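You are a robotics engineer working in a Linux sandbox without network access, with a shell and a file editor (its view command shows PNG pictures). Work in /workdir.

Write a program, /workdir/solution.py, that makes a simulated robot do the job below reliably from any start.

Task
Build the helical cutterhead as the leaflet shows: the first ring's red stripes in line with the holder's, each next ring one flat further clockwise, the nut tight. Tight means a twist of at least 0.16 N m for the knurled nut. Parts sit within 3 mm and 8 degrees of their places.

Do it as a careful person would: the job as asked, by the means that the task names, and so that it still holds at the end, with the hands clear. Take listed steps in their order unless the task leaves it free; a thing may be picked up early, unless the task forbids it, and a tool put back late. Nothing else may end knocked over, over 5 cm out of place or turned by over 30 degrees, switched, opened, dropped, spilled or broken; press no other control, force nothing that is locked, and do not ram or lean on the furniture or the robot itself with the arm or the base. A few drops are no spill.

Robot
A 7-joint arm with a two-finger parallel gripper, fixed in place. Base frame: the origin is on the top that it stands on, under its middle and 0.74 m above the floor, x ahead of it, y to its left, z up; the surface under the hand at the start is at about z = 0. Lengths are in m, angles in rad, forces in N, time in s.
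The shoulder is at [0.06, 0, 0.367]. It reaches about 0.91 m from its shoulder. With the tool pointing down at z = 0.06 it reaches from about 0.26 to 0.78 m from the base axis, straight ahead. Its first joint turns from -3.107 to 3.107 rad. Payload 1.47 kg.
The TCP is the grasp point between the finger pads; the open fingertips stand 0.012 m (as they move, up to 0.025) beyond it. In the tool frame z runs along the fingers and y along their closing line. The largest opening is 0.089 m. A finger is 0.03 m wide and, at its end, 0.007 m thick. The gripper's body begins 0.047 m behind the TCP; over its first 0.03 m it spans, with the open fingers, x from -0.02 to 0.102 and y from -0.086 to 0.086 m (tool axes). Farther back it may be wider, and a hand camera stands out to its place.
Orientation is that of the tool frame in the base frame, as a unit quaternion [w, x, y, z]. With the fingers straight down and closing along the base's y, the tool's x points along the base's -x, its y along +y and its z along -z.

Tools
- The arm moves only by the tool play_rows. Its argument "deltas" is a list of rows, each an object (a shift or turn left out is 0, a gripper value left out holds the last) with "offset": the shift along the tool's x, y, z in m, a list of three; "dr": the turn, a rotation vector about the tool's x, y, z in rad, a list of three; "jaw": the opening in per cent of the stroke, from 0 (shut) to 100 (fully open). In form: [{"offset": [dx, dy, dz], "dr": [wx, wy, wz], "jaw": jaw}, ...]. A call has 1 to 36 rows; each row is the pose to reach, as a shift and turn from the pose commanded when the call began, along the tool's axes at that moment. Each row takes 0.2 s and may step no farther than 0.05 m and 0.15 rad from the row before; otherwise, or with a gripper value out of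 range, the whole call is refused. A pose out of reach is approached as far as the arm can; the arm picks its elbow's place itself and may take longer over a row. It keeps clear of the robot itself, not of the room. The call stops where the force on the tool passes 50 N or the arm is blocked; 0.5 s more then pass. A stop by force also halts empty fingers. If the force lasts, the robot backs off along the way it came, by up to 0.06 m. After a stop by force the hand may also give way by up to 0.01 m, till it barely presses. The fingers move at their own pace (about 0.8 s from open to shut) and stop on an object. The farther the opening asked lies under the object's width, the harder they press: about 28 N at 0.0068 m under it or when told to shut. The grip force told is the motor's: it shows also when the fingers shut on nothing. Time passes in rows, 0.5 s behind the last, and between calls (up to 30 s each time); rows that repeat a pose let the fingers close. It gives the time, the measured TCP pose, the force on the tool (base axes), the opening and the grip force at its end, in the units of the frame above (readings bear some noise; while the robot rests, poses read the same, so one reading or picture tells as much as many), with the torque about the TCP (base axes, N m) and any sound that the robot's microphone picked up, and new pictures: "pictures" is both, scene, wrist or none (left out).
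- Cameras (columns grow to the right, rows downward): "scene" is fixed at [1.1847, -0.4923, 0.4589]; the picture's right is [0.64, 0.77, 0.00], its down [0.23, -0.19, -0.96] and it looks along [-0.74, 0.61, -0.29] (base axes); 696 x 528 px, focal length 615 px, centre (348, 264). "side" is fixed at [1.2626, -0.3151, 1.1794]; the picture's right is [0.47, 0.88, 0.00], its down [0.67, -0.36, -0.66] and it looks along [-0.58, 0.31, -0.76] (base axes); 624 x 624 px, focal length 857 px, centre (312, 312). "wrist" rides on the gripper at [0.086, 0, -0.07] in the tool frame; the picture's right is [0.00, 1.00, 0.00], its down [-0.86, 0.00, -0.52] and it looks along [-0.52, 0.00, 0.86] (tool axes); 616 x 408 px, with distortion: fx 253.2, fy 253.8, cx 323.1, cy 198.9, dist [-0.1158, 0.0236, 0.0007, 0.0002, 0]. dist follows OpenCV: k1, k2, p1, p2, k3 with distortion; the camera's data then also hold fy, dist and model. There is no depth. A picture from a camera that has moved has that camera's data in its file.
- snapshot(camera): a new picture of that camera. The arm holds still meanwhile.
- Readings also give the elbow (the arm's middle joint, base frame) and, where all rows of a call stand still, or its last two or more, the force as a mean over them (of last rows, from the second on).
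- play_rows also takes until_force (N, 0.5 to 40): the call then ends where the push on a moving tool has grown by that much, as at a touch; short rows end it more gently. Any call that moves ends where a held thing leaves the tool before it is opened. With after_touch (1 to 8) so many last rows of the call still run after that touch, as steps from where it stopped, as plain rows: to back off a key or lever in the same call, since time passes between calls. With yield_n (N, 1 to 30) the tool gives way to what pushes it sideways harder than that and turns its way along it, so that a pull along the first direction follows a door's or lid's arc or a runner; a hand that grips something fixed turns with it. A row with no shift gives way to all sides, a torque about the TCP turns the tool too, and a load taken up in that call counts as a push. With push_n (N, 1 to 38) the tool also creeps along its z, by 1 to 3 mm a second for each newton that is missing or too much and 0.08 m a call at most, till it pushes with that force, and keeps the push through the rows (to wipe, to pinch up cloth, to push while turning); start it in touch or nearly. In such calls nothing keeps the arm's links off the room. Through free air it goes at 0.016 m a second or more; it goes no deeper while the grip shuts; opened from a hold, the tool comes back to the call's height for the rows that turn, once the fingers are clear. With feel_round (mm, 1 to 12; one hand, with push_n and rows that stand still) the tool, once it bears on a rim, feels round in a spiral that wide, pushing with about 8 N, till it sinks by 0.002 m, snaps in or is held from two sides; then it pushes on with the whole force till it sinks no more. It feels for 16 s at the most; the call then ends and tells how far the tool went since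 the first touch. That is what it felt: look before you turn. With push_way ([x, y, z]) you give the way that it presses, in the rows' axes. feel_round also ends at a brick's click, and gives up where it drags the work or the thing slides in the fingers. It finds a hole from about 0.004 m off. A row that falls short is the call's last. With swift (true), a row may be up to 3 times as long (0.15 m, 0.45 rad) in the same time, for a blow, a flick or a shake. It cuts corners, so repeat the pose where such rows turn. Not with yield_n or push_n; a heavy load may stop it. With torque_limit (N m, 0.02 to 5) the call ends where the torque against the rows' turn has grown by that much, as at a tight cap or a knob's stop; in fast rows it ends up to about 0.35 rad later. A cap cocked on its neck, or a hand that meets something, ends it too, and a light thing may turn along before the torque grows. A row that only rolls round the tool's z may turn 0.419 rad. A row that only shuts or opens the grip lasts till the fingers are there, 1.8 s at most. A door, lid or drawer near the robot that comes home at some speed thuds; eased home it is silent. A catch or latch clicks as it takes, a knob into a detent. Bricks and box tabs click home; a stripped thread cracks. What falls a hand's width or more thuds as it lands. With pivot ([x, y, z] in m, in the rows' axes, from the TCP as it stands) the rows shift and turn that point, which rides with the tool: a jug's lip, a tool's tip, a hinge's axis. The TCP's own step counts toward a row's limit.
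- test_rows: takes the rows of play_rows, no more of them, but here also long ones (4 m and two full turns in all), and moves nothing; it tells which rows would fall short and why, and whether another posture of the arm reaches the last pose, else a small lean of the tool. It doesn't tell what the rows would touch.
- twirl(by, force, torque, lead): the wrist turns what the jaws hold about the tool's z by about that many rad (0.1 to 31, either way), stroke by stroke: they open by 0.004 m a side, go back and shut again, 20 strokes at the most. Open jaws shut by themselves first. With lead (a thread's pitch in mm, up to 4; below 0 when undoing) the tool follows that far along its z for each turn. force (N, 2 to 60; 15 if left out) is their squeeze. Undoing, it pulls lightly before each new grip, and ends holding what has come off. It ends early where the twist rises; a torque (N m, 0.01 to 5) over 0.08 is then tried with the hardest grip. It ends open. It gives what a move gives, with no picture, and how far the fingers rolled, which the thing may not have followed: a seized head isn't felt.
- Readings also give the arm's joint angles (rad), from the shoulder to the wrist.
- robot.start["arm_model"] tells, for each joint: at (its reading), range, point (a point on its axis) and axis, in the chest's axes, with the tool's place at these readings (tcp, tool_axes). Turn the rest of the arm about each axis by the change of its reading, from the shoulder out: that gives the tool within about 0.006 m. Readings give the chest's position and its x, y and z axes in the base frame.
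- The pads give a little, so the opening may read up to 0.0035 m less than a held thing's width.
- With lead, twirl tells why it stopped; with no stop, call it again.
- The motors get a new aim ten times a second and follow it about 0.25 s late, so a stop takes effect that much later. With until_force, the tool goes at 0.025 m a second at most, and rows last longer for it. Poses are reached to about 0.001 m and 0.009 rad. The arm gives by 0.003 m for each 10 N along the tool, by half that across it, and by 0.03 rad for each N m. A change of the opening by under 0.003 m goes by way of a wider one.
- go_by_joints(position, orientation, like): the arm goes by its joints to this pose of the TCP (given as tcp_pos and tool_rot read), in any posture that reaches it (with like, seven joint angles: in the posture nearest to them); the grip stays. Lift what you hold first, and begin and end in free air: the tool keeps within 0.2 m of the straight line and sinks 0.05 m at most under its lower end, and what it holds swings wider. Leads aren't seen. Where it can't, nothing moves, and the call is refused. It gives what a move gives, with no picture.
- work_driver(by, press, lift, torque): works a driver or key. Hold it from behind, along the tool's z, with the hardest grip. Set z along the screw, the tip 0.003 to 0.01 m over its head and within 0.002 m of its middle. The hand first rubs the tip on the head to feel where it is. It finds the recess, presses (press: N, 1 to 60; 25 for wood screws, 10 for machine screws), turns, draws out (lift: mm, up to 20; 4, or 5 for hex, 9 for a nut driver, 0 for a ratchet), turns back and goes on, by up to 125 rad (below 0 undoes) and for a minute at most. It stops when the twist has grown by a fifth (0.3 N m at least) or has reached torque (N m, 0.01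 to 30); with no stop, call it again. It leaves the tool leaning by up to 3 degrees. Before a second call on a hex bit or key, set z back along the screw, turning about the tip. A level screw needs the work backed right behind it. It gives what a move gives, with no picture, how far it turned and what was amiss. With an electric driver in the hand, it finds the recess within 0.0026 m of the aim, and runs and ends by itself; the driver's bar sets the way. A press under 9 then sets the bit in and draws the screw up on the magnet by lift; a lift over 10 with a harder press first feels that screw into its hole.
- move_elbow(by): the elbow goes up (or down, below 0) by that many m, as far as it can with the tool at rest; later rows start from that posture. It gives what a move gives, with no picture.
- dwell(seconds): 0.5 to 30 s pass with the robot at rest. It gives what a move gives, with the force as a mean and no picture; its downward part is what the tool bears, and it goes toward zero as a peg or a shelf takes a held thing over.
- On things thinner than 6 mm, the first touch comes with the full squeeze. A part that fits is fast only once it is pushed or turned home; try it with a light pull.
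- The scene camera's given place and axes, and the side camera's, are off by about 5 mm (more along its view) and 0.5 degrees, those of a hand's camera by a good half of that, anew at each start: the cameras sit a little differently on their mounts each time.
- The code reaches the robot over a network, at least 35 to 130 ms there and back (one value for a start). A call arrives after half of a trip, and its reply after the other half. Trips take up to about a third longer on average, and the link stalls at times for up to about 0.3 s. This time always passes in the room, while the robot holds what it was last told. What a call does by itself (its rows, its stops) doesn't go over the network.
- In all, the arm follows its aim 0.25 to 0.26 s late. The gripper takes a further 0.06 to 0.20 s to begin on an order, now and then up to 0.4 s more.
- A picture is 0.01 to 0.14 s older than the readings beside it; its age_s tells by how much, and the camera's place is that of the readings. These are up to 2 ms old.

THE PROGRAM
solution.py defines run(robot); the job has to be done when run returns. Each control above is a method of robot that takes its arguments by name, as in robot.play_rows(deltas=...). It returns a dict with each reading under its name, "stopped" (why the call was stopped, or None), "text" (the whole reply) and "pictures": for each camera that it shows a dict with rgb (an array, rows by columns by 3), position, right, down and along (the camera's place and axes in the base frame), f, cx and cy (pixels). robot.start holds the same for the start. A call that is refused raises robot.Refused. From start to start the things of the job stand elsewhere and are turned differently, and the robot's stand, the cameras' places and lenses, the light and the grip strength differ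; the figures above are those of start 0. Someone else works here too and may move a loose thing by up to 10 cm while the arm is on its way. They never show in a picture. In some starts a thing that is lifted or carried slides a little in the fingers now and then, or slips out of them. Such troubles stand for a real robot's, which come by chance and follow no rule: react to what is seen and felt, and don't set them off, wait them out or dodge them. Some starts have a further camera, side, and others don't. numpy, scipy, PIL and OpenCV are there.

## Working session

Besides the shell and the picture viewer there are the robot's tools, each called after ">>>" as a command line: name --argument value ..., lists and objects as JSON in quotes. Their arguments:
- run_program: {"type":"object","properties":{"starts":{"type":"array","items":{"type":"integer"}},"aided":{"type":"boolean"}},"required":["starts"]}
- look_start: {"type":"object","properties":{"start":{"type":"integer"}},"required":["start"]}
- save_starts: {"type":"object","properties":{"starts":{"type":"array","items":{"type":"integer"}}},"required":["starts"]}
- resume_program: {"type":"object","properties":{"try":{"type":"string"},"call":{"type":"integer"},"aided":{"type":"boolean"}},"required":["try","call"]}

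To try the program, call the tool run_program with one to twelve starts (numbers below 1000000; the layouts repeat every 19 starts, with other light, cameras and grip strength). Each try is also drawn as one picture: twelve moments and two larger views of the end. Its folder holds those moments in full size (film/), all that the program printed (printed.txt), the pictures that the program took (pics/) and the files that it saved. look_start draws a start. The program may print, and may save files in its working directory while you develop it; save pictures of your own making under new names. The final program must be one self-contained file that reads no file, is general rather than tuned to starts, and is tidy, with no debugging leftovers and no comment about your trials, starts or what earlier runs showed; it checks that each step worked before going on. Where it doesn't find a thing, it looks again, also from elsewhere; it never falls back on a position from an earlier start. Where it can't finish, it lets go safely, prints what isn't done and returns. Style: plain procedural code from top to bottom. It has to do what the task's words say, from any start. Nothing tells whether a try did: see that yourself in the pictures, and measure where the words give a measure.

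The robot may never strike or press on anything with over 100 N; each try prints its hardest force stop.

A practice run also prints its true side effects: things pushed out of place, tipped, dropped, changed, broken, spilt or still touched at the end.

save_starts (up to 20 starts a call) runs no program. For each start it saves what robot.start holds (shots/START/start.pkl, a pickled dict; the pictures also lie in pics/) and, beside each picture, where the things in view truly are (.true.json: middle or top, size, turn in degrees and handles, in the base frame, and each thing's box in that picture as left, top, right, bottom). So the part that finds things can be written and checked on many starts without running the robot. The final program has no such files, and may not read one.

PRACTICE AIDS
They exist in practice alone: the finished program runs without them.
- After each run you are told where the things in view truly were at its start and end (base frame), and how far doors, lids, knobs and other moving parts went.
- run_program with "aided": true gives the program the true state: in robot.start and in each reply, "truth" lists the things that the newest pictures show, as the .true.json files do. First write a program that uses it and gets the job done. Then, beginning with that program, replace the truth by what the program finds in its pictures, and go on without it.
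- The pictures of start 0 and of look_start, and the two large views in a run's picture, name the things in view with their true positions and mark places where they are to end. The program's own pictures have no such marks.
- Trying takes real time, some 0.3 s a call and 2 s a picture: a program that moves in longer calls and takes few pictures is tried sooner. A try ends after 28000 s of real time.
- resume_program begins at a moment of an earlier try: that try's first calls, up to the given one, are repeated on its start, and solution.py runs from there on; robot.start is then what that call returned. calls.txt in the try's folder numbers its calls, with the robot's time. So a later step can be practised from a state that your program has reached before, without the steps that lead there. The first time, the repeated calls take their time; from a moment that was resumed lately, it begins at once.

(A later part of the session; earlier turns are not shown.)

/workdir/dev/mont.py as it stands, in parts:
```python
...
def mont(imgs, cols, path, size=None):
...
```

View /workdir/view/scene_a.png

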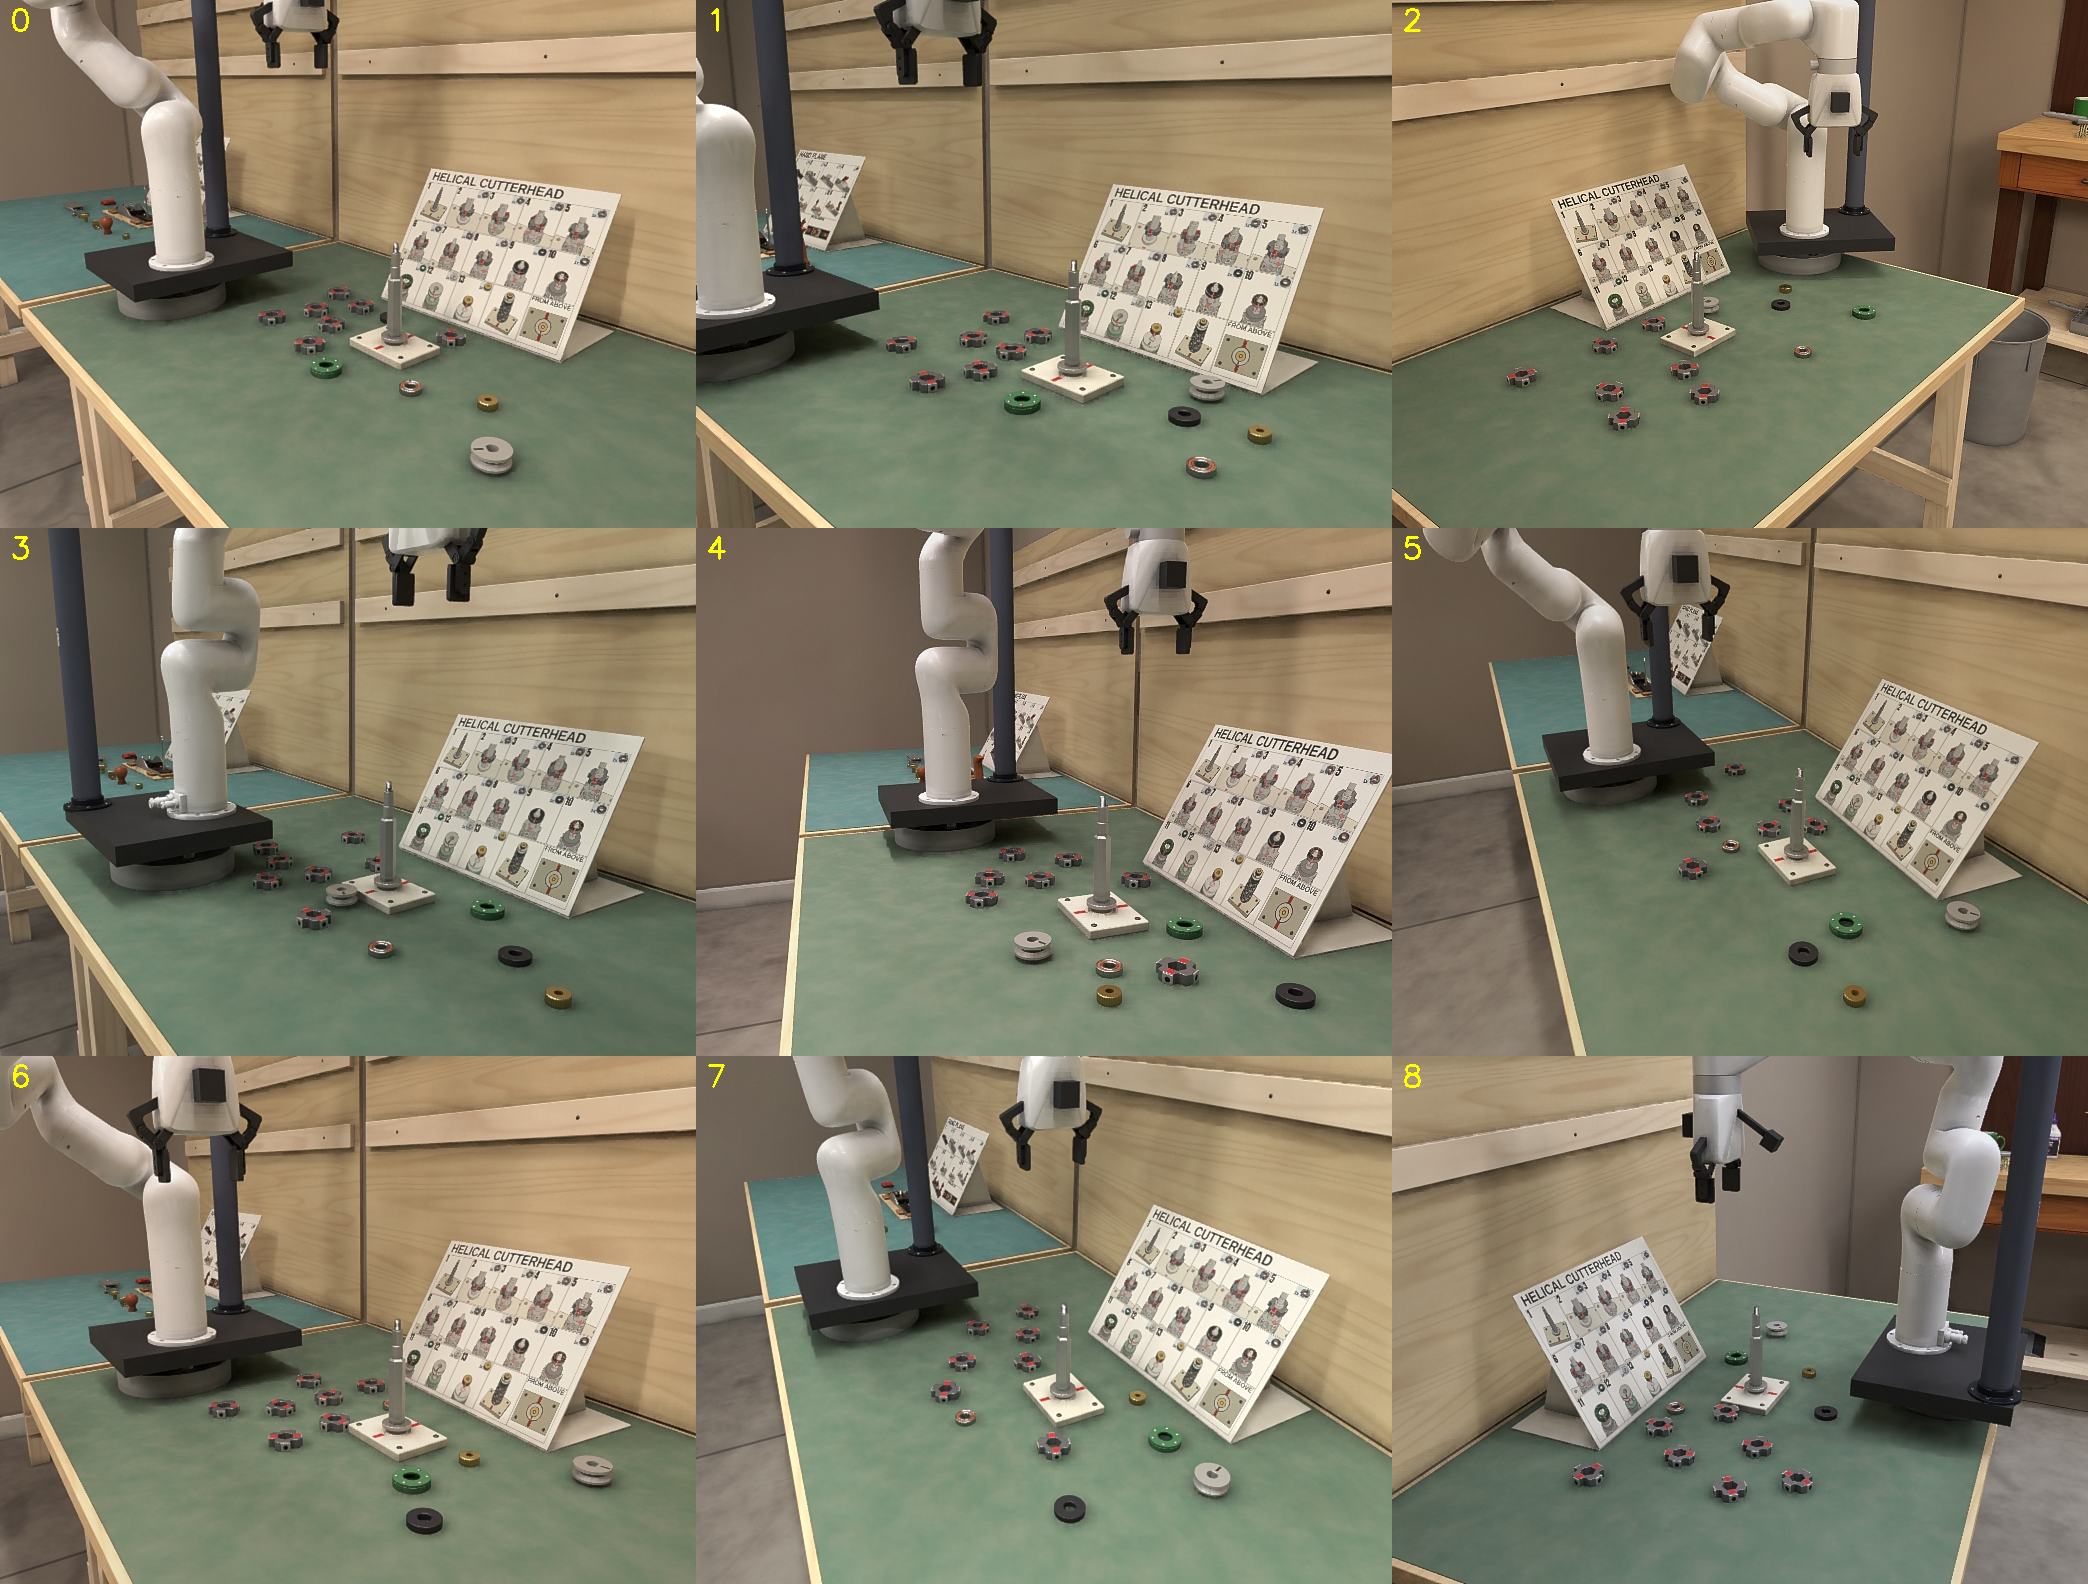

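View /workdir/view/wrist_a.png

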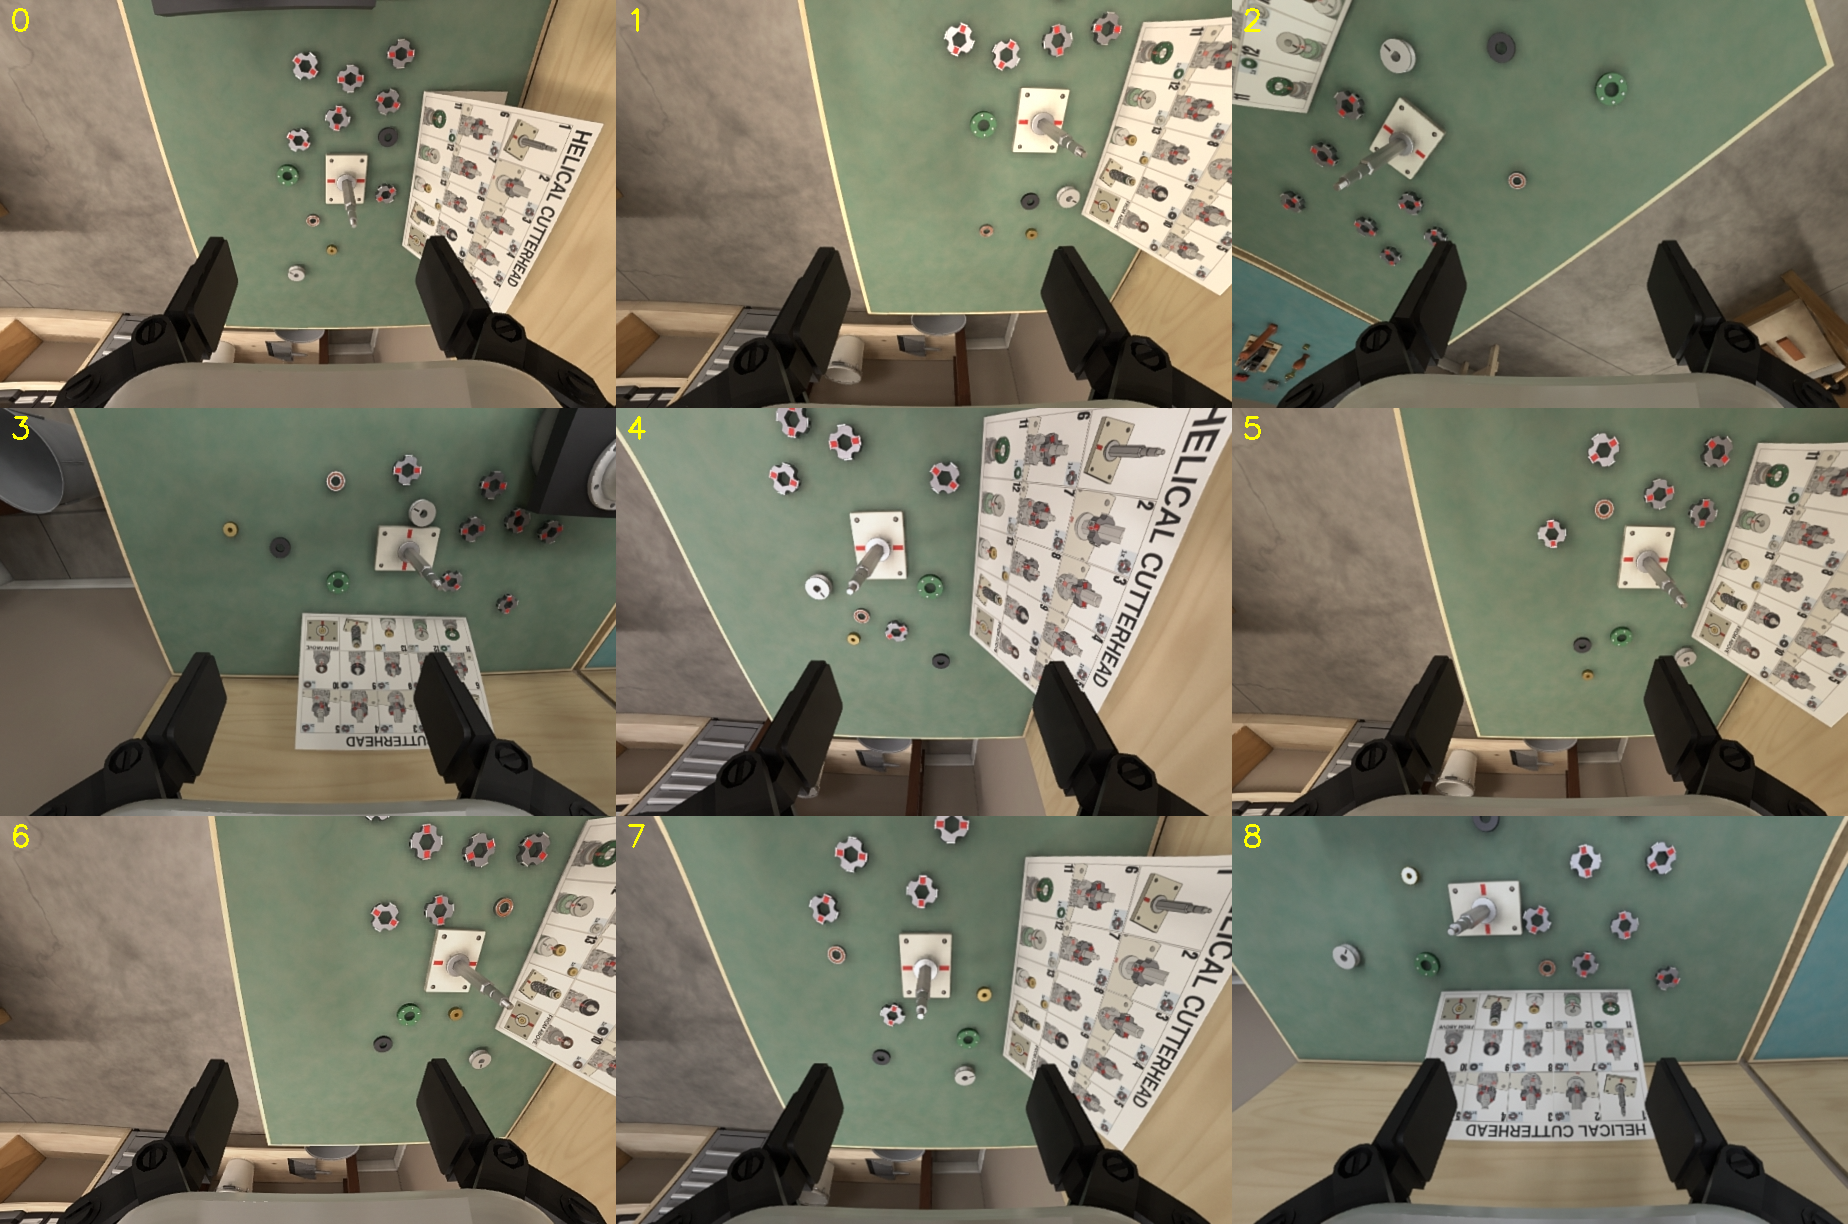

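View /workdir/view/wrist_b.png

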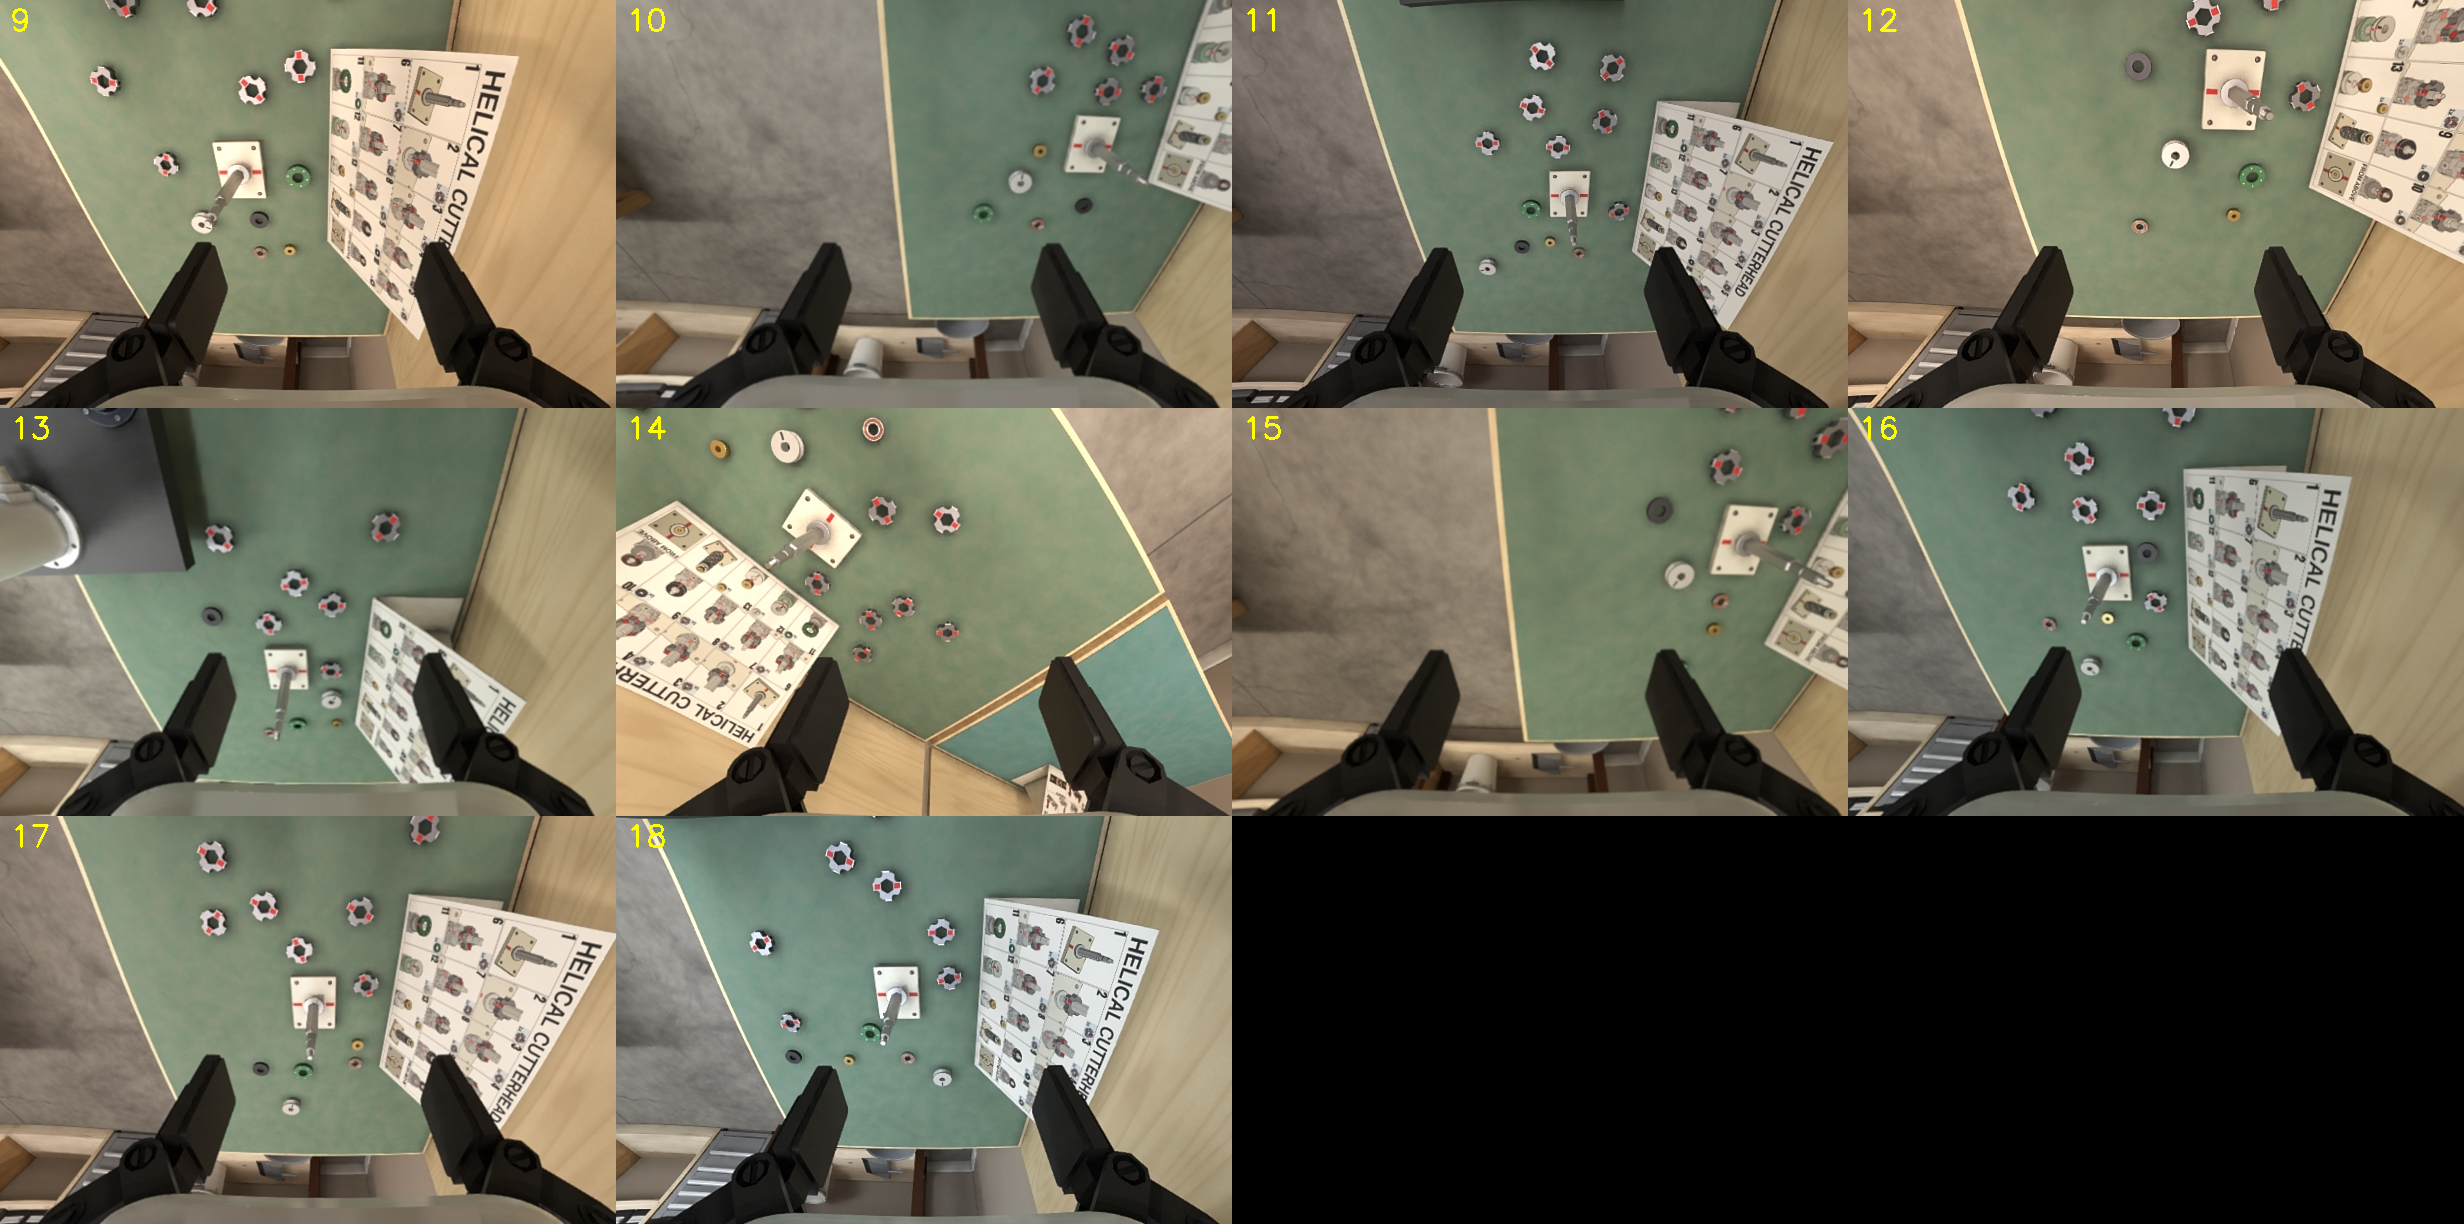

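```bash
cd /workdir; python3 - <<'E'
import pickle,json,numpy as np
from scipy.spatial.transform import Rotation as Ro
np.set_printoptions(precision=4,suppress=True,linewidth=200)
for s in range(19):
    d=pickle.load(open(f'shots/{s}/start.pkl','rb'))
    q=d['tool_rot']; R=Ro.from_quat([q[1],q[2],q[3],q[0]]).as_matrix()
    w=d['pictures']['wrist']
    T={}
    for c in d['pictures']:
        for t in json.load(open(f'shots/{s}/pics/000_{c}.true.json'))['things']:
            T[(t['name'],tuple(t['centre']))]=t
    P=np.array([t['centre'] for t in T.values() if t['name']!='leaflet'])
    r=np.hypot(P[:,0]-.06,P[:,1])
    D=np.linalg.norm(P[:,None,:2]-P[None,:,:2],axis=2)+np.eye(len(P))
    print(s,R.T@(w['position']-d['tcp_pos']),R.T@w['along'],R.T@w['right'],'r %.3f %.3f'%(r.min(),r.max()),'mind %.3f'%D.min(), 'z',sorted(set(t['foot_top_z'][0] for t in T.values())),np.array(d['joint angles']))
    for t in T.values():
        if t['name']=='leaflet': print('     ',t)
E
```

```text
0 [ 0.0859 -0.0008 -0.0704] [-0.5176  0.      0.8556] [-0.0002  1.     -0.0002] r 0.197 0.738 mind 0.079 z [0.0] [ 0.956 -0.719 -0.251  2.176 -0.166  1.667 -2.393]
1 [ 0.0855 -0.0003 -0.0705] [-0.5189 -0.0009  0.8549] [-0.0001  1.      0.001 ] r 0.260 0.805 mind 0.088 z [0.0] [ 1.614 -0.539 -0.953  1.925 -0.433  1.552 -2.395]
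2 [ 0.0859  0.0007 -0.0709] [-0.5156 -0.0003  0.8568] [0.     1.     0.0004] r 0.165 0.813 mind 0.093 z [0.0] [ 1.4   -1.108 -0.894  2.278 -0.78   1.707 -2.382]
3 [ 0.0854  0.     -0.0709] [-0.516   0.      0.8566] [0.0007 1.     0.0004] r 0.129 0.714 mind 0.088 z [0.0] [-1.356  0.159 -0.037  1.457  0.005  1.525  1.747]
4 [ 0.0865  0.0005 -0.0707] [-0.5164  0.0009  0.8564] [ 0.0014  1.     -0.0003] r 0.166 0.804 mind 0.070 z [0.0] [ 0.44   0.009  0.113  1.794 -0.002  1.339 -2.588]
      {'name': 'leaflet', 'centre': [0.53, 0.419, 0.133], 'size': [0.42, 0.193, 0.265], 'yaw': 0.0, 'tilt': 0, 'foot_top_z': [0.0, 0.265], 'box': [420, 96, 624, 429]}
5 [ 0.0857  0.0005 -0.0706] [-0.5189 -0.0017  0.8548] [-0.0015  1.      0.0011] r 0.191 0.788 mind 0.097 z [0.0] [ 1.351 -0.817 -0.796  2.199 -0.548  1.581 -2.407]
6 [ 0.0867  0.0007 -0.0706] [-0.5174  0.0022  0.8557] [-0.0004  1.     -0.0029] r 0.163 0.748 mind 0.094 z [0.0] [ 1.192 -0.942 -0.899  2.159 -0.691  1.663 -2.662]
7 [ 0.0861  0.0006 -0.0706] [-0.518  -0.001   0.8554] [-0.0016  1.      0.0002] r 0.225 0.778 mind 0.086 z [0.0] [ 0.675 -0.188 -0.01   2.009 -0.002  1.321 -2.477]
      {'name': 'leaflet', 'centre': [0.493, 0.511, 0.133], 'size': [0.42, 0.193, 0.265], 'yaw': 2.0, 'tilt': 0, 'foot_top_z': [0.0, 0.265], 'box': [325, 82, 595, 366]}
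8 [ 0.0864  0.0009 -0.0706] [-0.5162  0.0002  0.8564] [-0.0011  1.     -0.0009] r 0.218 0.684 mind 0.079 z [0.0] [ 0.648 -0.206  0.126  1.937  0.026  1.408 -2.375]
      {'name': 'leaflet', 'centre': [0.607, 0.255, 0.133], 'size': [0.42, 0.193, 0.265], 'yaw': -90.0, 'tilt': 0, 'foot_top_z': [0.0, 0.265], 'box': [51, 110, 354, 393]}
9 [ 0.0858  0.0005 -0.0708] [-0.5161 -0.0011  0.8565] [0.     1.     0.0014] r 0.134 0.721 mind 0.079 z [0.0] [ 0.85   0.063  0.122  1.695 -0.009  1.384 -2.168]
      {'name': 'leaflet', 'centre': [0.464, 0.521, 0.133], 'size': [0.42, 0.193, 0.265], 'yaw': 0.0, 'tilt': 0, 'foot_top_z': [0.0, 0.265], 'box': [368, 94, 624, 434]}
10 [ 0.0872  0.0002 -0.071 ] [-0.5166 -0.0004  0.8562] [0.     1.     0.0004] r 0.246 0.691 mind 0.077 z [0.0] [ 1.426 -0.951 -0.789  2.051 -0.637  1.813 -2.421]
11 [ 0.0871  0.0002 -0.0708] [-0.5176  0.0008  0.8556] [-0.0008  1.     -0.0014] r 0.183 0.726 mind 0.084 z [0.0] [ 1.065 -0.778 -0.374  2.178 -0.26   1.702 -2.384]
12 [ 0.087  -0.0002 -0.0708] [-0.5175 -0.001   0.8557] [-0.0008  1.      0.0007] r 0.185 0.685 mind 0.090 z [0.0] [ 0.794 -0.204 -0.19   2.072 -0.04   1.271 -2.522]
13 [ 0.0866  0.0009 -0.0707] [-0.5182  0.0017  0.8553] [-0.0006  1.     -0.0023] r 0.247 0.752 mind 0.087 z [0.0] [ 1.408 -0.171  0.103  2.082  0.019  1.23  -1.637]
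14 [ 0.0861  0.0008 -0.0709] [-0.5182  0.0002  0.8553] [-0.0004  1.     -0.0004] r 0.213 0.760 mind 0.087 z [0.0] [ 0.447  0.01   0.112  1.728 -0.002  1.403 -2.583]
15 [ 0.0857 -0.0004 -0.0709] [-0.5156 -0.0001  0.8569] [-0.0008  1.     -0.0005] r 0.260 0.754 mind 0.071 z [0.0] [ 1.398 -1.112 -0.897  2.281 -0.785  1.707 -2.384]
16 [ 0.0874 -0.0001 -0.0707] [-0.5175 -0.0009  0.8557] [0.0007 1.     0.0014] r 0.144 0.704 mind 0.092 z [0.0] [ 0.702 -0.159  0.154  1.861  0.024  1.438 -2.292]
      {'name': 'leaflet', 'centre': [0.476, 0.457, 0.133], 'size': [0.42, 0.193, 0.265], 'yaw': 3.0, 'tilt': 0, 'foot_top_z': [0.0, 0.265], 'box': [321, 215, 477, 377]}
17 [ 0.0867  0.001  -0.0707] [-0.5171  0.0006  0.8559] [-0.0001  1.     -0.0008] r 0.181 0.820 mind 0.063 z [0.0] [ 1.108 -0.572 -0.424  2.197 -0.225  1.478 -2.374]
18 [ 0.0874 -0.0002 -0.0707] [-0.5169 -0.0012  0.856 ] [-0.0015  1.      0.0005] r 0.294 0.809 mind 0.097 z [0.0] [ 0.946  0.086  0.101  1.569 -0.009  1.487 -2.094]
```

>>> look_start --start 4

```text
time_s: 0.0
tcp_pos: [0.4703, 0.2529, 0.4093]
tool_rot: [0.0, 0.0, 1.0, 0.0]
force: [-0.1, 0.3, -0.6]
torque: [-0.02, -0.03, -0.02]
grip_width: 0.0888
grasp_force: 0.1
joint angles: [0.44, 0.009, 0.113, 1.794, -0.002, 1.339, -2.588]
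elbow: [0.1066, 0.0287, 0.6603]
chest position: [-0.0001, -0.0001, 0.3668]
chest axes: [[1.0, 0.0, 0.0], [0.0, 1.0, 0.0], [0.0, 0.0, 1.0]]
pictures: runs/002_start4/pics/000_scene.png, runs/002_start4/pics/000_wrist.png, runs/002_start4/pics/000_side.png
```

```bash
cd /workdir; cat > dev/truth.py <<'E'
import json,glob
def things(s):
    T={}
    for f in glob.glob(f'/workdir/shots/{s}/pics/000_*.true.json'):
        for t in json.load(open(f))['things']:
            T[(t['name'],tuple(t['centre']))]=t
    return list(T.values())
E
python3 - <<'E'
import sys; sys.path.insert(0,'dev')
from truth import *; from mont import *
import pickle, numpy as np
ims=[]
col={'cutter ring':(0,0,255),'end collar':(30,30,30),'ball bearing':(0,128,255),'bearing housing':(0,200,0),'drive pulley':(255,255,255),'knurled nut':(0,220,220)}
for s in range(19):
    d=pickle.load(open(f'shots/{s}/start.pkl','rb'))
    # orthographic top view from side cam
    p=d['pictures']['side']
    N=480; xs=np.linspace(-0.4,1.04,N); ys=np.linspace(0.9,-0.9,600)
    X,Y=np.meshgrid(xs,ys); P=np.dstack([X,Y,0*X])-p['position']
    z=P@p['along']; u=P@p['right']/z*p['f']+p['cx']; v=P@p['down']/z*p['f']+p['cy']
    im=cv2.remap(p['rgb'][:,:,::-1].copy(),u.astype(np.float32),v.astype(np.float32),cv2.INTER_LINEAR)
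    f=lambda x,y:(int((x+0.4)/0.003),int((0.9-y)/0.003))
    for t in things(s):
        if t['name'] in col: cv2.circle(im,f(*t['centre'][:2]),9,col[t['name']],1)
    cv2.circle(im,f(0.06,0),3,(255,0,255),-1); cv2.circle(im,f(0.06,0),int(.2/.003),(255,0,255),1); cv2.circle(im,f(0.06,0),int(.72/.003),(255,0,255),1)
    cv2.putText(im,str(s),(10,30),0,1,(0,255,255),2)
    ims.append(im)
    P=np.array([t['centre'][:2] for t in things(s) if t['name']!='leaflet']); n=[t['name'] for t in things(s) if t['name']!='leaflet']
    r=np.hypot(P[:,0]-.06,P[:,1]); o=np.argsort(r)
    print(s,[(n[i],P[i].tolist(),round(r[i],3)) for i in list(o[:2])+list(o[-2:])])
mont(ims[:10],5,'view/top_a.png');mont(ims[10:],5,'view/top_b.png')
E
```

```text
0 [('cutter ring', [0.229, 0.101], np.float64(0.197)), ('cutter ring', [0.253, 0.191], np.float64(0.272)), ('knurled nut', [0.707, 0.16], np.float64(0.666)), ('drive pulley', [0.796, 0.052], np.float64(0.738))]
1 [('cutter ring', [0.172, 0.235], np.float64(0.26)), ('cutter ring', [0.336, 0.172], np.float64(0.325)), ('ball bearing', [0.76, 0.257], np.float64(0.746)), ('knurled nut', [0.771, 0.377], np.float64(0.805))]
2 [('knurled nut', [0.209, -0.07], np.float64(0.165)), ('end collar', [0.299, -0.095], np.float64(0.257)), ('cutter ring', [0.742, -0.428], np.float64(0.805)), ('cutter ring', [0.58, -0.625], np.float64(0.813))]
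3 [('cutter ring', [0.189, -0.003], np.float64(0.129)), ('cutter ring', [0.169, -0.093], np.float64(0.143)), ('end collar', [0.239, -0.601], np.float64(0.627)), ('knurled nut', [0.197, -0.701], np.float64(0.714))]
4 [('cutter ring', [0.195, 0.097], np.float64(0.166)), ('cutter ring', [0.315, 0.02], np.float64(0.256)), ('knurled nut', [0.75, 0.05], np.float64(0.692)), ('end collar', [0.822, 0.256], np.float64(0.804))]
5 [('cutter ring', [0.168, 0.158], np.float64(0.191)), ('cutter ring', [0.289, 0.139], np.float64(0.268)), ('knurled nut', [0.808, 0.147], np.float64(0.762)), ('drive pulley', [0.742, 0.395], np.float64(0.788))]
6 [('cutter ring', [0.223, 0.011], np.float64(0.163)), ('cutter ring', [0.274, 0.095], np.float64(0.234)), ('end collar', [0.688, 0.071], np.float64(0.632)), ('drive pulley', [0.732, 0.328], np.float64(0.748))]
7 [('cutter ring', [0.166, 0.199], np.float64(0.225)), ('cutter ring', [0.284, 0.122], np.float64(0.255)), ('bearing housing', [0.653, 0.333], np.float64(0.68)), ('drive pulley', [0.764, 0.331], np.float64(0.778))]
8 [('knurled nut', [0.275, 0.035], np.float64(0.218)), ('end collar', [0.19, 0.184], np.float64(0.225)), ('cutter ring', [0.37, 0.432], np.float64(0.532)), ('cutter ring', [0.479, 0.541], np.float64(0.684))]
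9 [('cutter ring', [0.166, 0.082], np.float64(0.134)), ('cutter ring', [0.29, 0.002], np.float64(0.23)), ('ball bearing', [0.714, 0.25], np.float64(0.7)), ('knurled nut', [0.702, 0.328], np.float64(0.721))]
10 [('cutter ring', [0.164, 0.223], np.float64(0.246)), ('cutter ring', [0.261, 0.263], np.float64(0.331)), ('ball bearing', [0.7, 0.259], np.float64(0.69)), ('end collar', [0.643, 0.371], np.float64(0.691))]
11 [('cutter ring', [0.223, 0.083], np.float64(0.183)), ('cutter ring', [0.321, 0.06], np.float64(0.268)), ('ball bearing', [0.729, 0.173], np.float64(0.691)), ('drive pulley', [0.779, -0.099], np.float64(0.726))]
12 [('cutter ring', [0.172, 0.147], np.float64(0.185)), ('cutter ring', [0.165, 0.244], np.float64(0.266)), ('ball bearing', [0.665, 0.168], np.float64(0.628)), ('knurled nut', [0.634, 0.374], np.float64(0.685))]
13 [('cutter ring', [0.113, 0.241], np.float64(0.247)), ('end collar', [0.282, 0.187], np.float64(0.29)), ('ball bearing', [0.703, 0.262], np.float64(0.694)), ('knurled nut', [0.651, 0.465], np.float64(0.752))]
14 [('end collar', [0.27, 0.037], np.float64(0.213)), ('drive pulley', [0.352, -0.008], np.float64(0.292)), ('cutter ring', [0.747, 0.27], np.float64(0.738)), ('cutter ring', [0.818, 0.053], np.float64(0.76))]
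15 [('cutter ring', [0.078, 0.259], np.float64(0.26)), ('cutter ring', [0.204, 0.257], np.float64(0.295)), ('knurled nut', [0.632, 0.348], np.float64(0.67)), ('bearing housing', [0.754, 0.294], np.float64(0.754))]
16 [('cutter ring', [0.156, 0.108], np.float64(0.144)), ('cutter ring', [0.252, 0.161], np.float64(0.251)), ('bearing housing', [0.673, 0.238], np.float64(0.658)), ('drive pulley', [0.756, 0.105], np.float64(0.704))]
17 [('cutter ring', [0.238, -0.032], np.float64(0.181)), ('cutter ring', [0.325, 0.052], np.float64(0.27)), ('ball bearing', [0.71, 0.244], np.float64(0.694)), ('drive pulley', [0.877, 0.064], np.float64(0.82))]
18 [('cutter ring', [0.206, 0.255], np.float64(0.294)), ('cutter ring', [0.357, 0.053], np.float64(0.302)), ('ball bearing', [0.674, 0.349], np.float64(0.706)), ('drive pulley', [0.737, 0.442], np.float64(0.809))]
```

View /workdir/view/top_a.png

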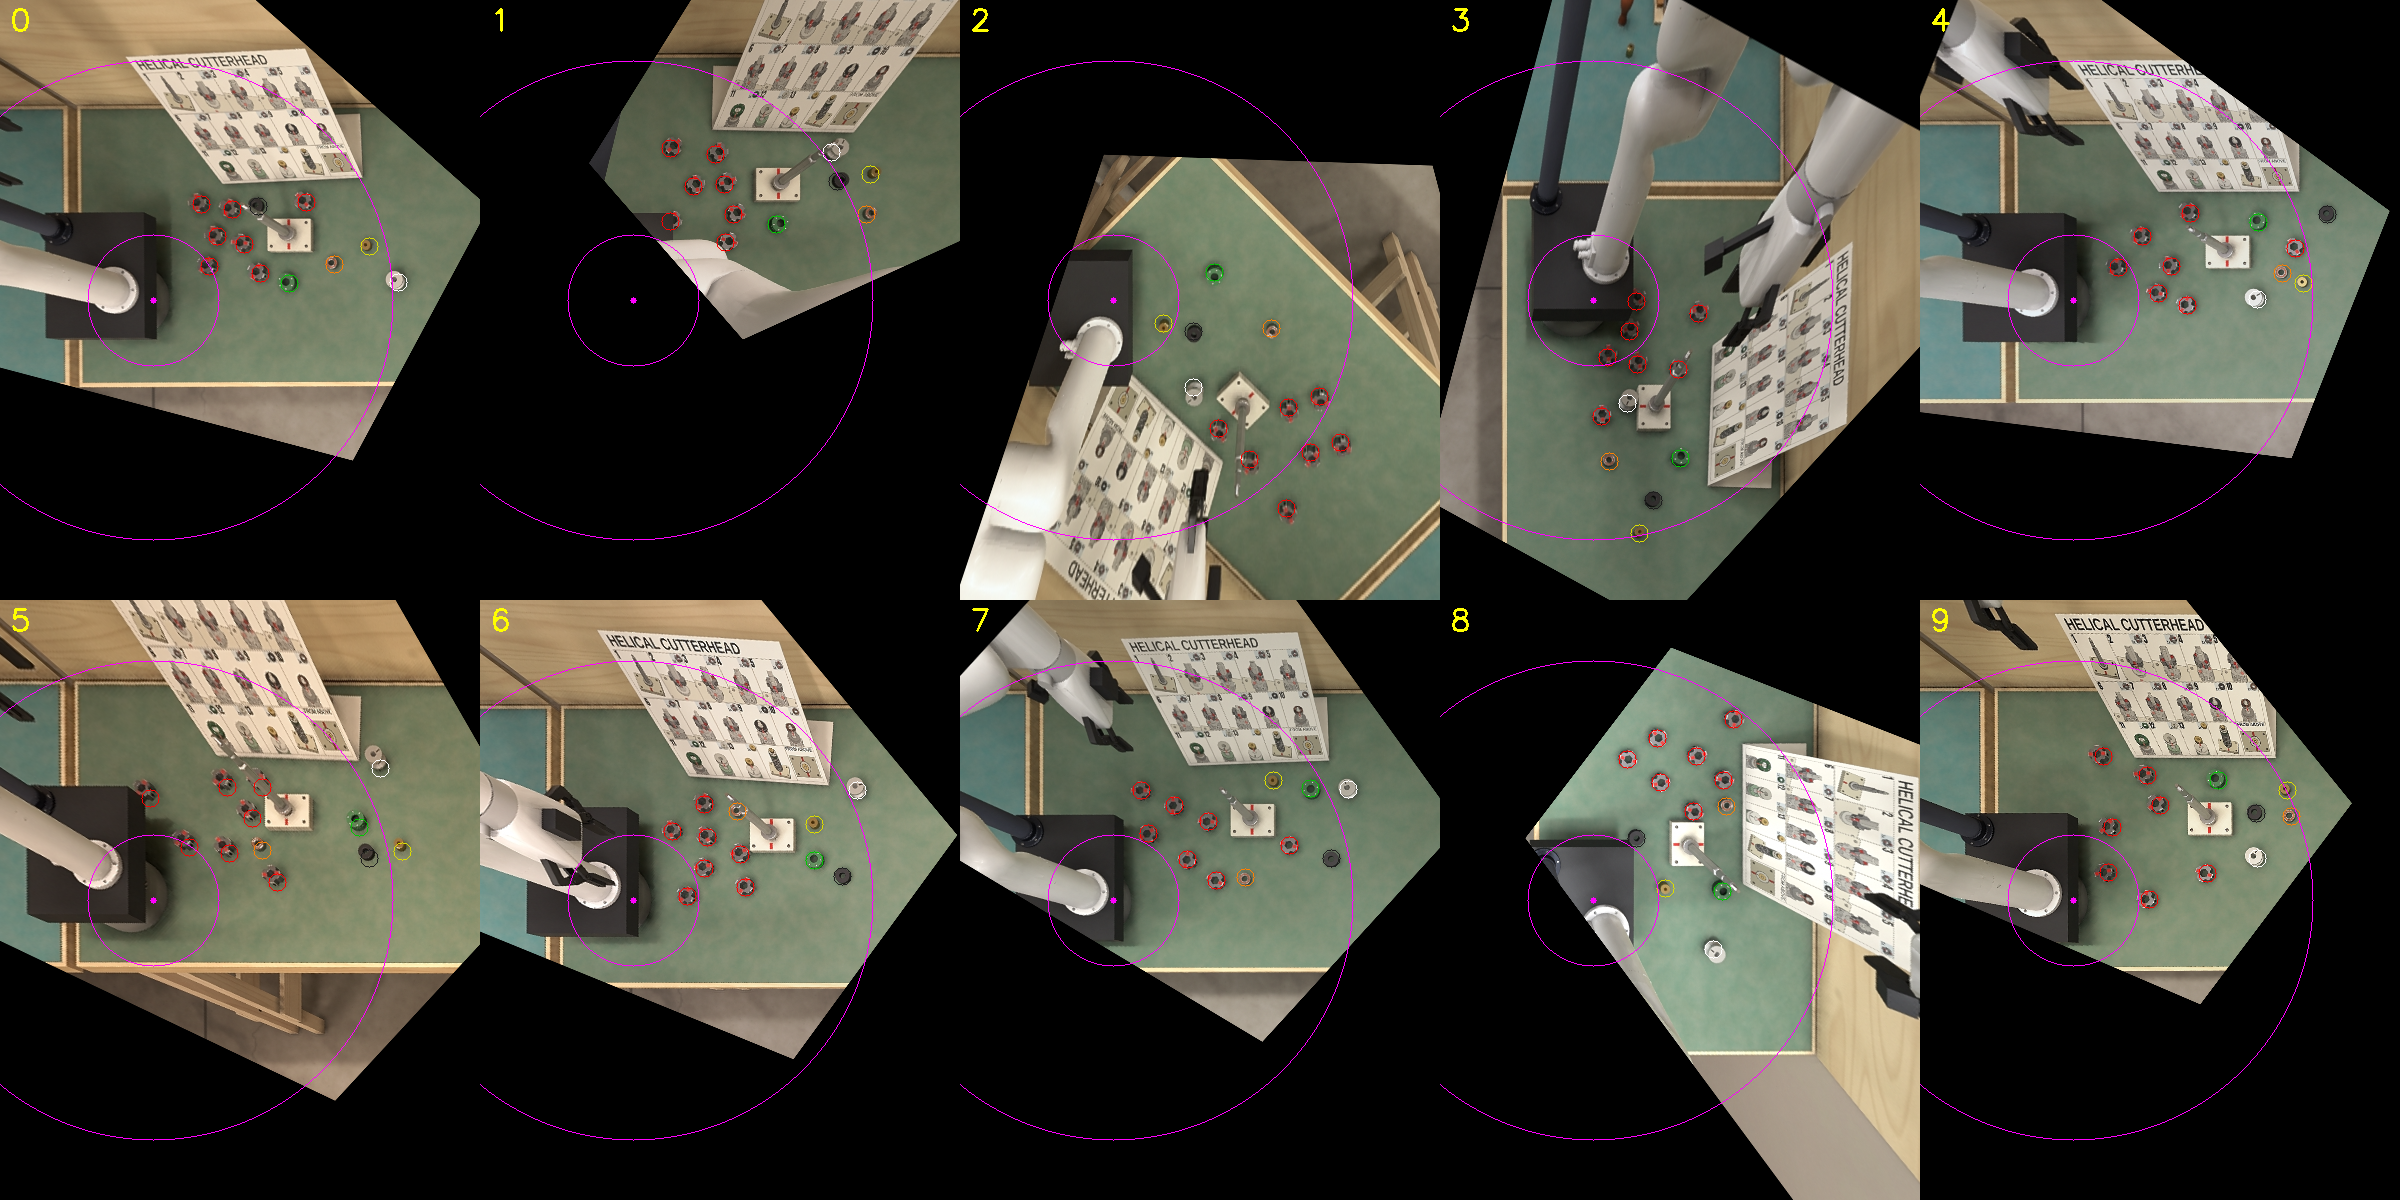

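View /workdir/runs/002_start4/pics/000_side.png

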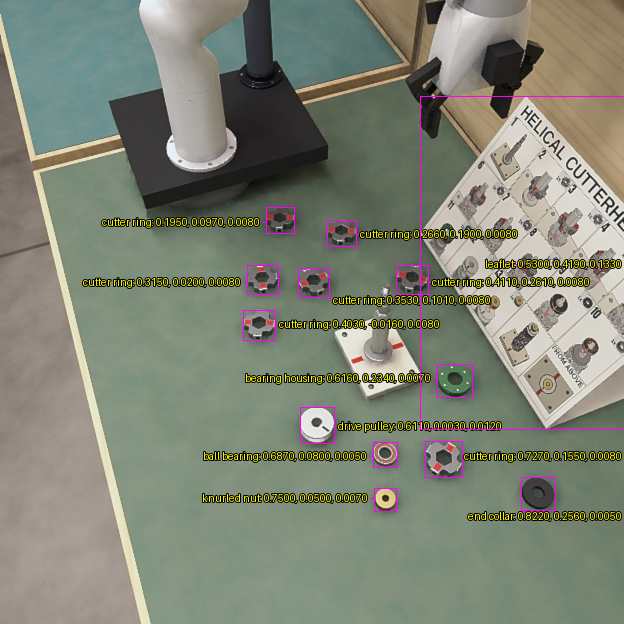

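```bash
cd /workdir; python3 - <<'E'
import pickle,numpy as np
d=pickle.load(open('shots/0/start.pkl','rb'))
def ray(p,u,v):
    r=p['along']+p['right']*(u-p['cx'])/p['f']+p['down']*(v-p['cy'])/p['f']; return p['position'],r/np.linalg.norm(r)
def tri(*rs):
    A=sum(np.eye(3)-np.outer(r,r) for o,r in rs); b=sum((np.eye(3)-np.outer(r,r))@o for o,r in rs); return np.linalg.solve(A,b)
sc,si=d['pictures']['scene'],d['pictures']['side']
print('top',tri(ray(sc,395,243),ray(si,357,281)))
print('base',tri(ray(sc,395,338),ray(si,353,350)))
print('leaf TL',tri(ray(sc,431,169),ray(si,449,113)))
print('leaf TR',tri(ray(sc,621,194),ray(si,617,258)))
print('leaf BR',tri(ray(sc,560,360),ray(si,511,399)))
print('leaf BL',tri(ray(sc,382,297),ray(si,372,247)))
print('plate',tri(ray(sc,292,251),ray(si,277,187)),tri(ray(sc,140,286),ray(si,104,243)),tri(ray(sc,85,253),ray(si,58,166)),tri(ray(sc,140,299),ray(si,107,259)))
print('pole',tri(ray(sc,221,232),ray(si,204,130)))
E
cat > dev/base.py <<'E'
import math, pickle
import numpy as np, cv2
from scipy.spatial.transform import Rotation as Ro
np.set_printoptions(precision=4, suppress=True, linewidth=200)
class S: pass
def rot(q): return Ro.from_quat([q[1],q[2],q[3],q[0]]).as_matrix()
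def Rz(a): return Ro.from_rotvec([0,0,a]).as_matrix()
def down(yaw, tilt=0.0, tdir=0.0):
    R=Rz(yaw)@np.diag([-1.,1,-1])
    return Ro.from_rotvec(-tilt*np.array([-math.sin(tdir),math.cos(tdir),0])).as_matrix()@R
def note(r):
    S.r=r; S.p=np.array(r['tcp_pos']); S.R=rot(r['tool_rot']); return r
def init(robot):
    S.robot=robot; note(robot.start); S.log=[]
def rows_to(p,R,step=0.04,astep=0.13,jaw=None,hold=1):
    d=S.R.T@(np.array(p)-S.p); w=Ro.from_matrix(S.R.T@R).as_rotvec()
    n=max(1,int(math.ceil(max(np.linalg.norm(d)/step,np.linalg.norm(w)/astep))))
    rows=[{'offset':(d*k/n).tolist(),'dr':(w*k/n).tolist()} for k in list(range(1,n+1))+[n]*hold]
    if jaw is not None:
        for r in rows: r['jaw']=jaw
    return rows
def go(p,R=None,step=0.04,astep=0.13,jaw=None,hold=1,**kw):
    if R is None: R=S.R
    rows=rows_to(p,R,step,astep,jaw,hold)
    r=note(S.robot.play_rows(deltas=rows[:36],**kw))
    if len(rows)>36 and not r['stopped']: return go(p,R,step,astep,jaw,hold,**kw)
    if r['stopped']: print('stopped',r['stopped'])
    return r
def snap(tag,cam='wrist'):
    r=S.robot.snapshot(camera=cam)
    d={k:v for k,v in S.r.items() if k!='pictures'}; d['snap']={k:v for k,v in r.items() if k!='pictures'}; d['pic']=r['pictures'][cam]; d['tag']=tag
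    S.log.append(d); return d
def save():
    pickle.dump(S.log,open('log.pkl','wb'))
E
cat dev/base.py > solution.py; cat >> solution.py <<'E'
def run(robot):
    init(robot)
    print(robot.start.keys())
    pi=math.pi
    # leaflet
    for x in (0.35,0.49,0.62):
        go([x,0.40,0.32],down(pi/2-0.001)); r=go([x,0.42,0.25],down(pi/2,0.3,pi/2)); snap('leaf')
        go([x,0.35,0.22],down(pi/2)); snap('leaf')
    print(r['text']); print(S.log[-1]['snap'])
    go([0.64,0.34,0.12],down(pi/2)); snap('leaf')
    go([0.64,0.34,0.26],down(pi/2))
    go([0.33,0.34,0.26],down(pi/2))
    go([0.33,0.34,0.12],down(pi/2)); snap('leaf')
    go([0.33,0.30,0.3],down(0))
    h=np.array([0.465,0.195,0])
    for yaw in (0,-pi/2):
        go(h+[0,0,0.3],down(yaw)); go(h+[0,0,0.225],down(yaw)); snap('shaft')
        c=Rz(yaw)@[1,0,0]
        go(h+0.06*c+[0,0,0.225],down(yaw)); snap('shaft')
    go([0.38,0.08,0.3],down(0))
    for t in robot.start['truth']:
        if t['name']=='cutter ring' and t['centre'][0]!=0.38: continue
        c=np.array(t['centre'])
        if t['name'] in('end collar','drive pulley'): yaw=pi/2 if t['name']=='end collar' else pi*0.99
        else: yaw=0
        yaw={'end collar':pi/2,'drive pulley':0,'cutter ring':pi/2,'bearing housing':pi/2}.get(t['name'],pi/2)
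        e=Rz(yaw)@[1,0,0]
        if t['name']=='drive pulley': c=c-0.03*e
        go([c[0],c[1],0.26],down(yaw))
        go(c+0.03*e+[0,0,0.045],down(yaw)); snap(t['name']); print(t['name'],S.p)
        go(S.p*[1,1,0]+[0,0,0.26],down(yaw))
    save()
E
```

```text
top [0.49117486 0.17889464 0.2009364 ]
base [0.49895458 0.17507216 0.03801308]
leaf TL [0.27174568 0.49243886 0.26789645]
leaf TR [0.68975327 0.50721039 0.27107144]
leaf BR [0.69468573 0.36479307 0.01185621]
leaf BL [0.27824316 0.34738352 0.00959494]
plate [0.13194931 0.21882587 0.10271399] [ 0.11588322 -0.11485132  0.09376141] [-0.12315394 -0.13005716  0.10529461] [ 0.13658446 -0.12240733  0.07554979]
pole [-0.08220926  0.16394319  0.11245286]
```

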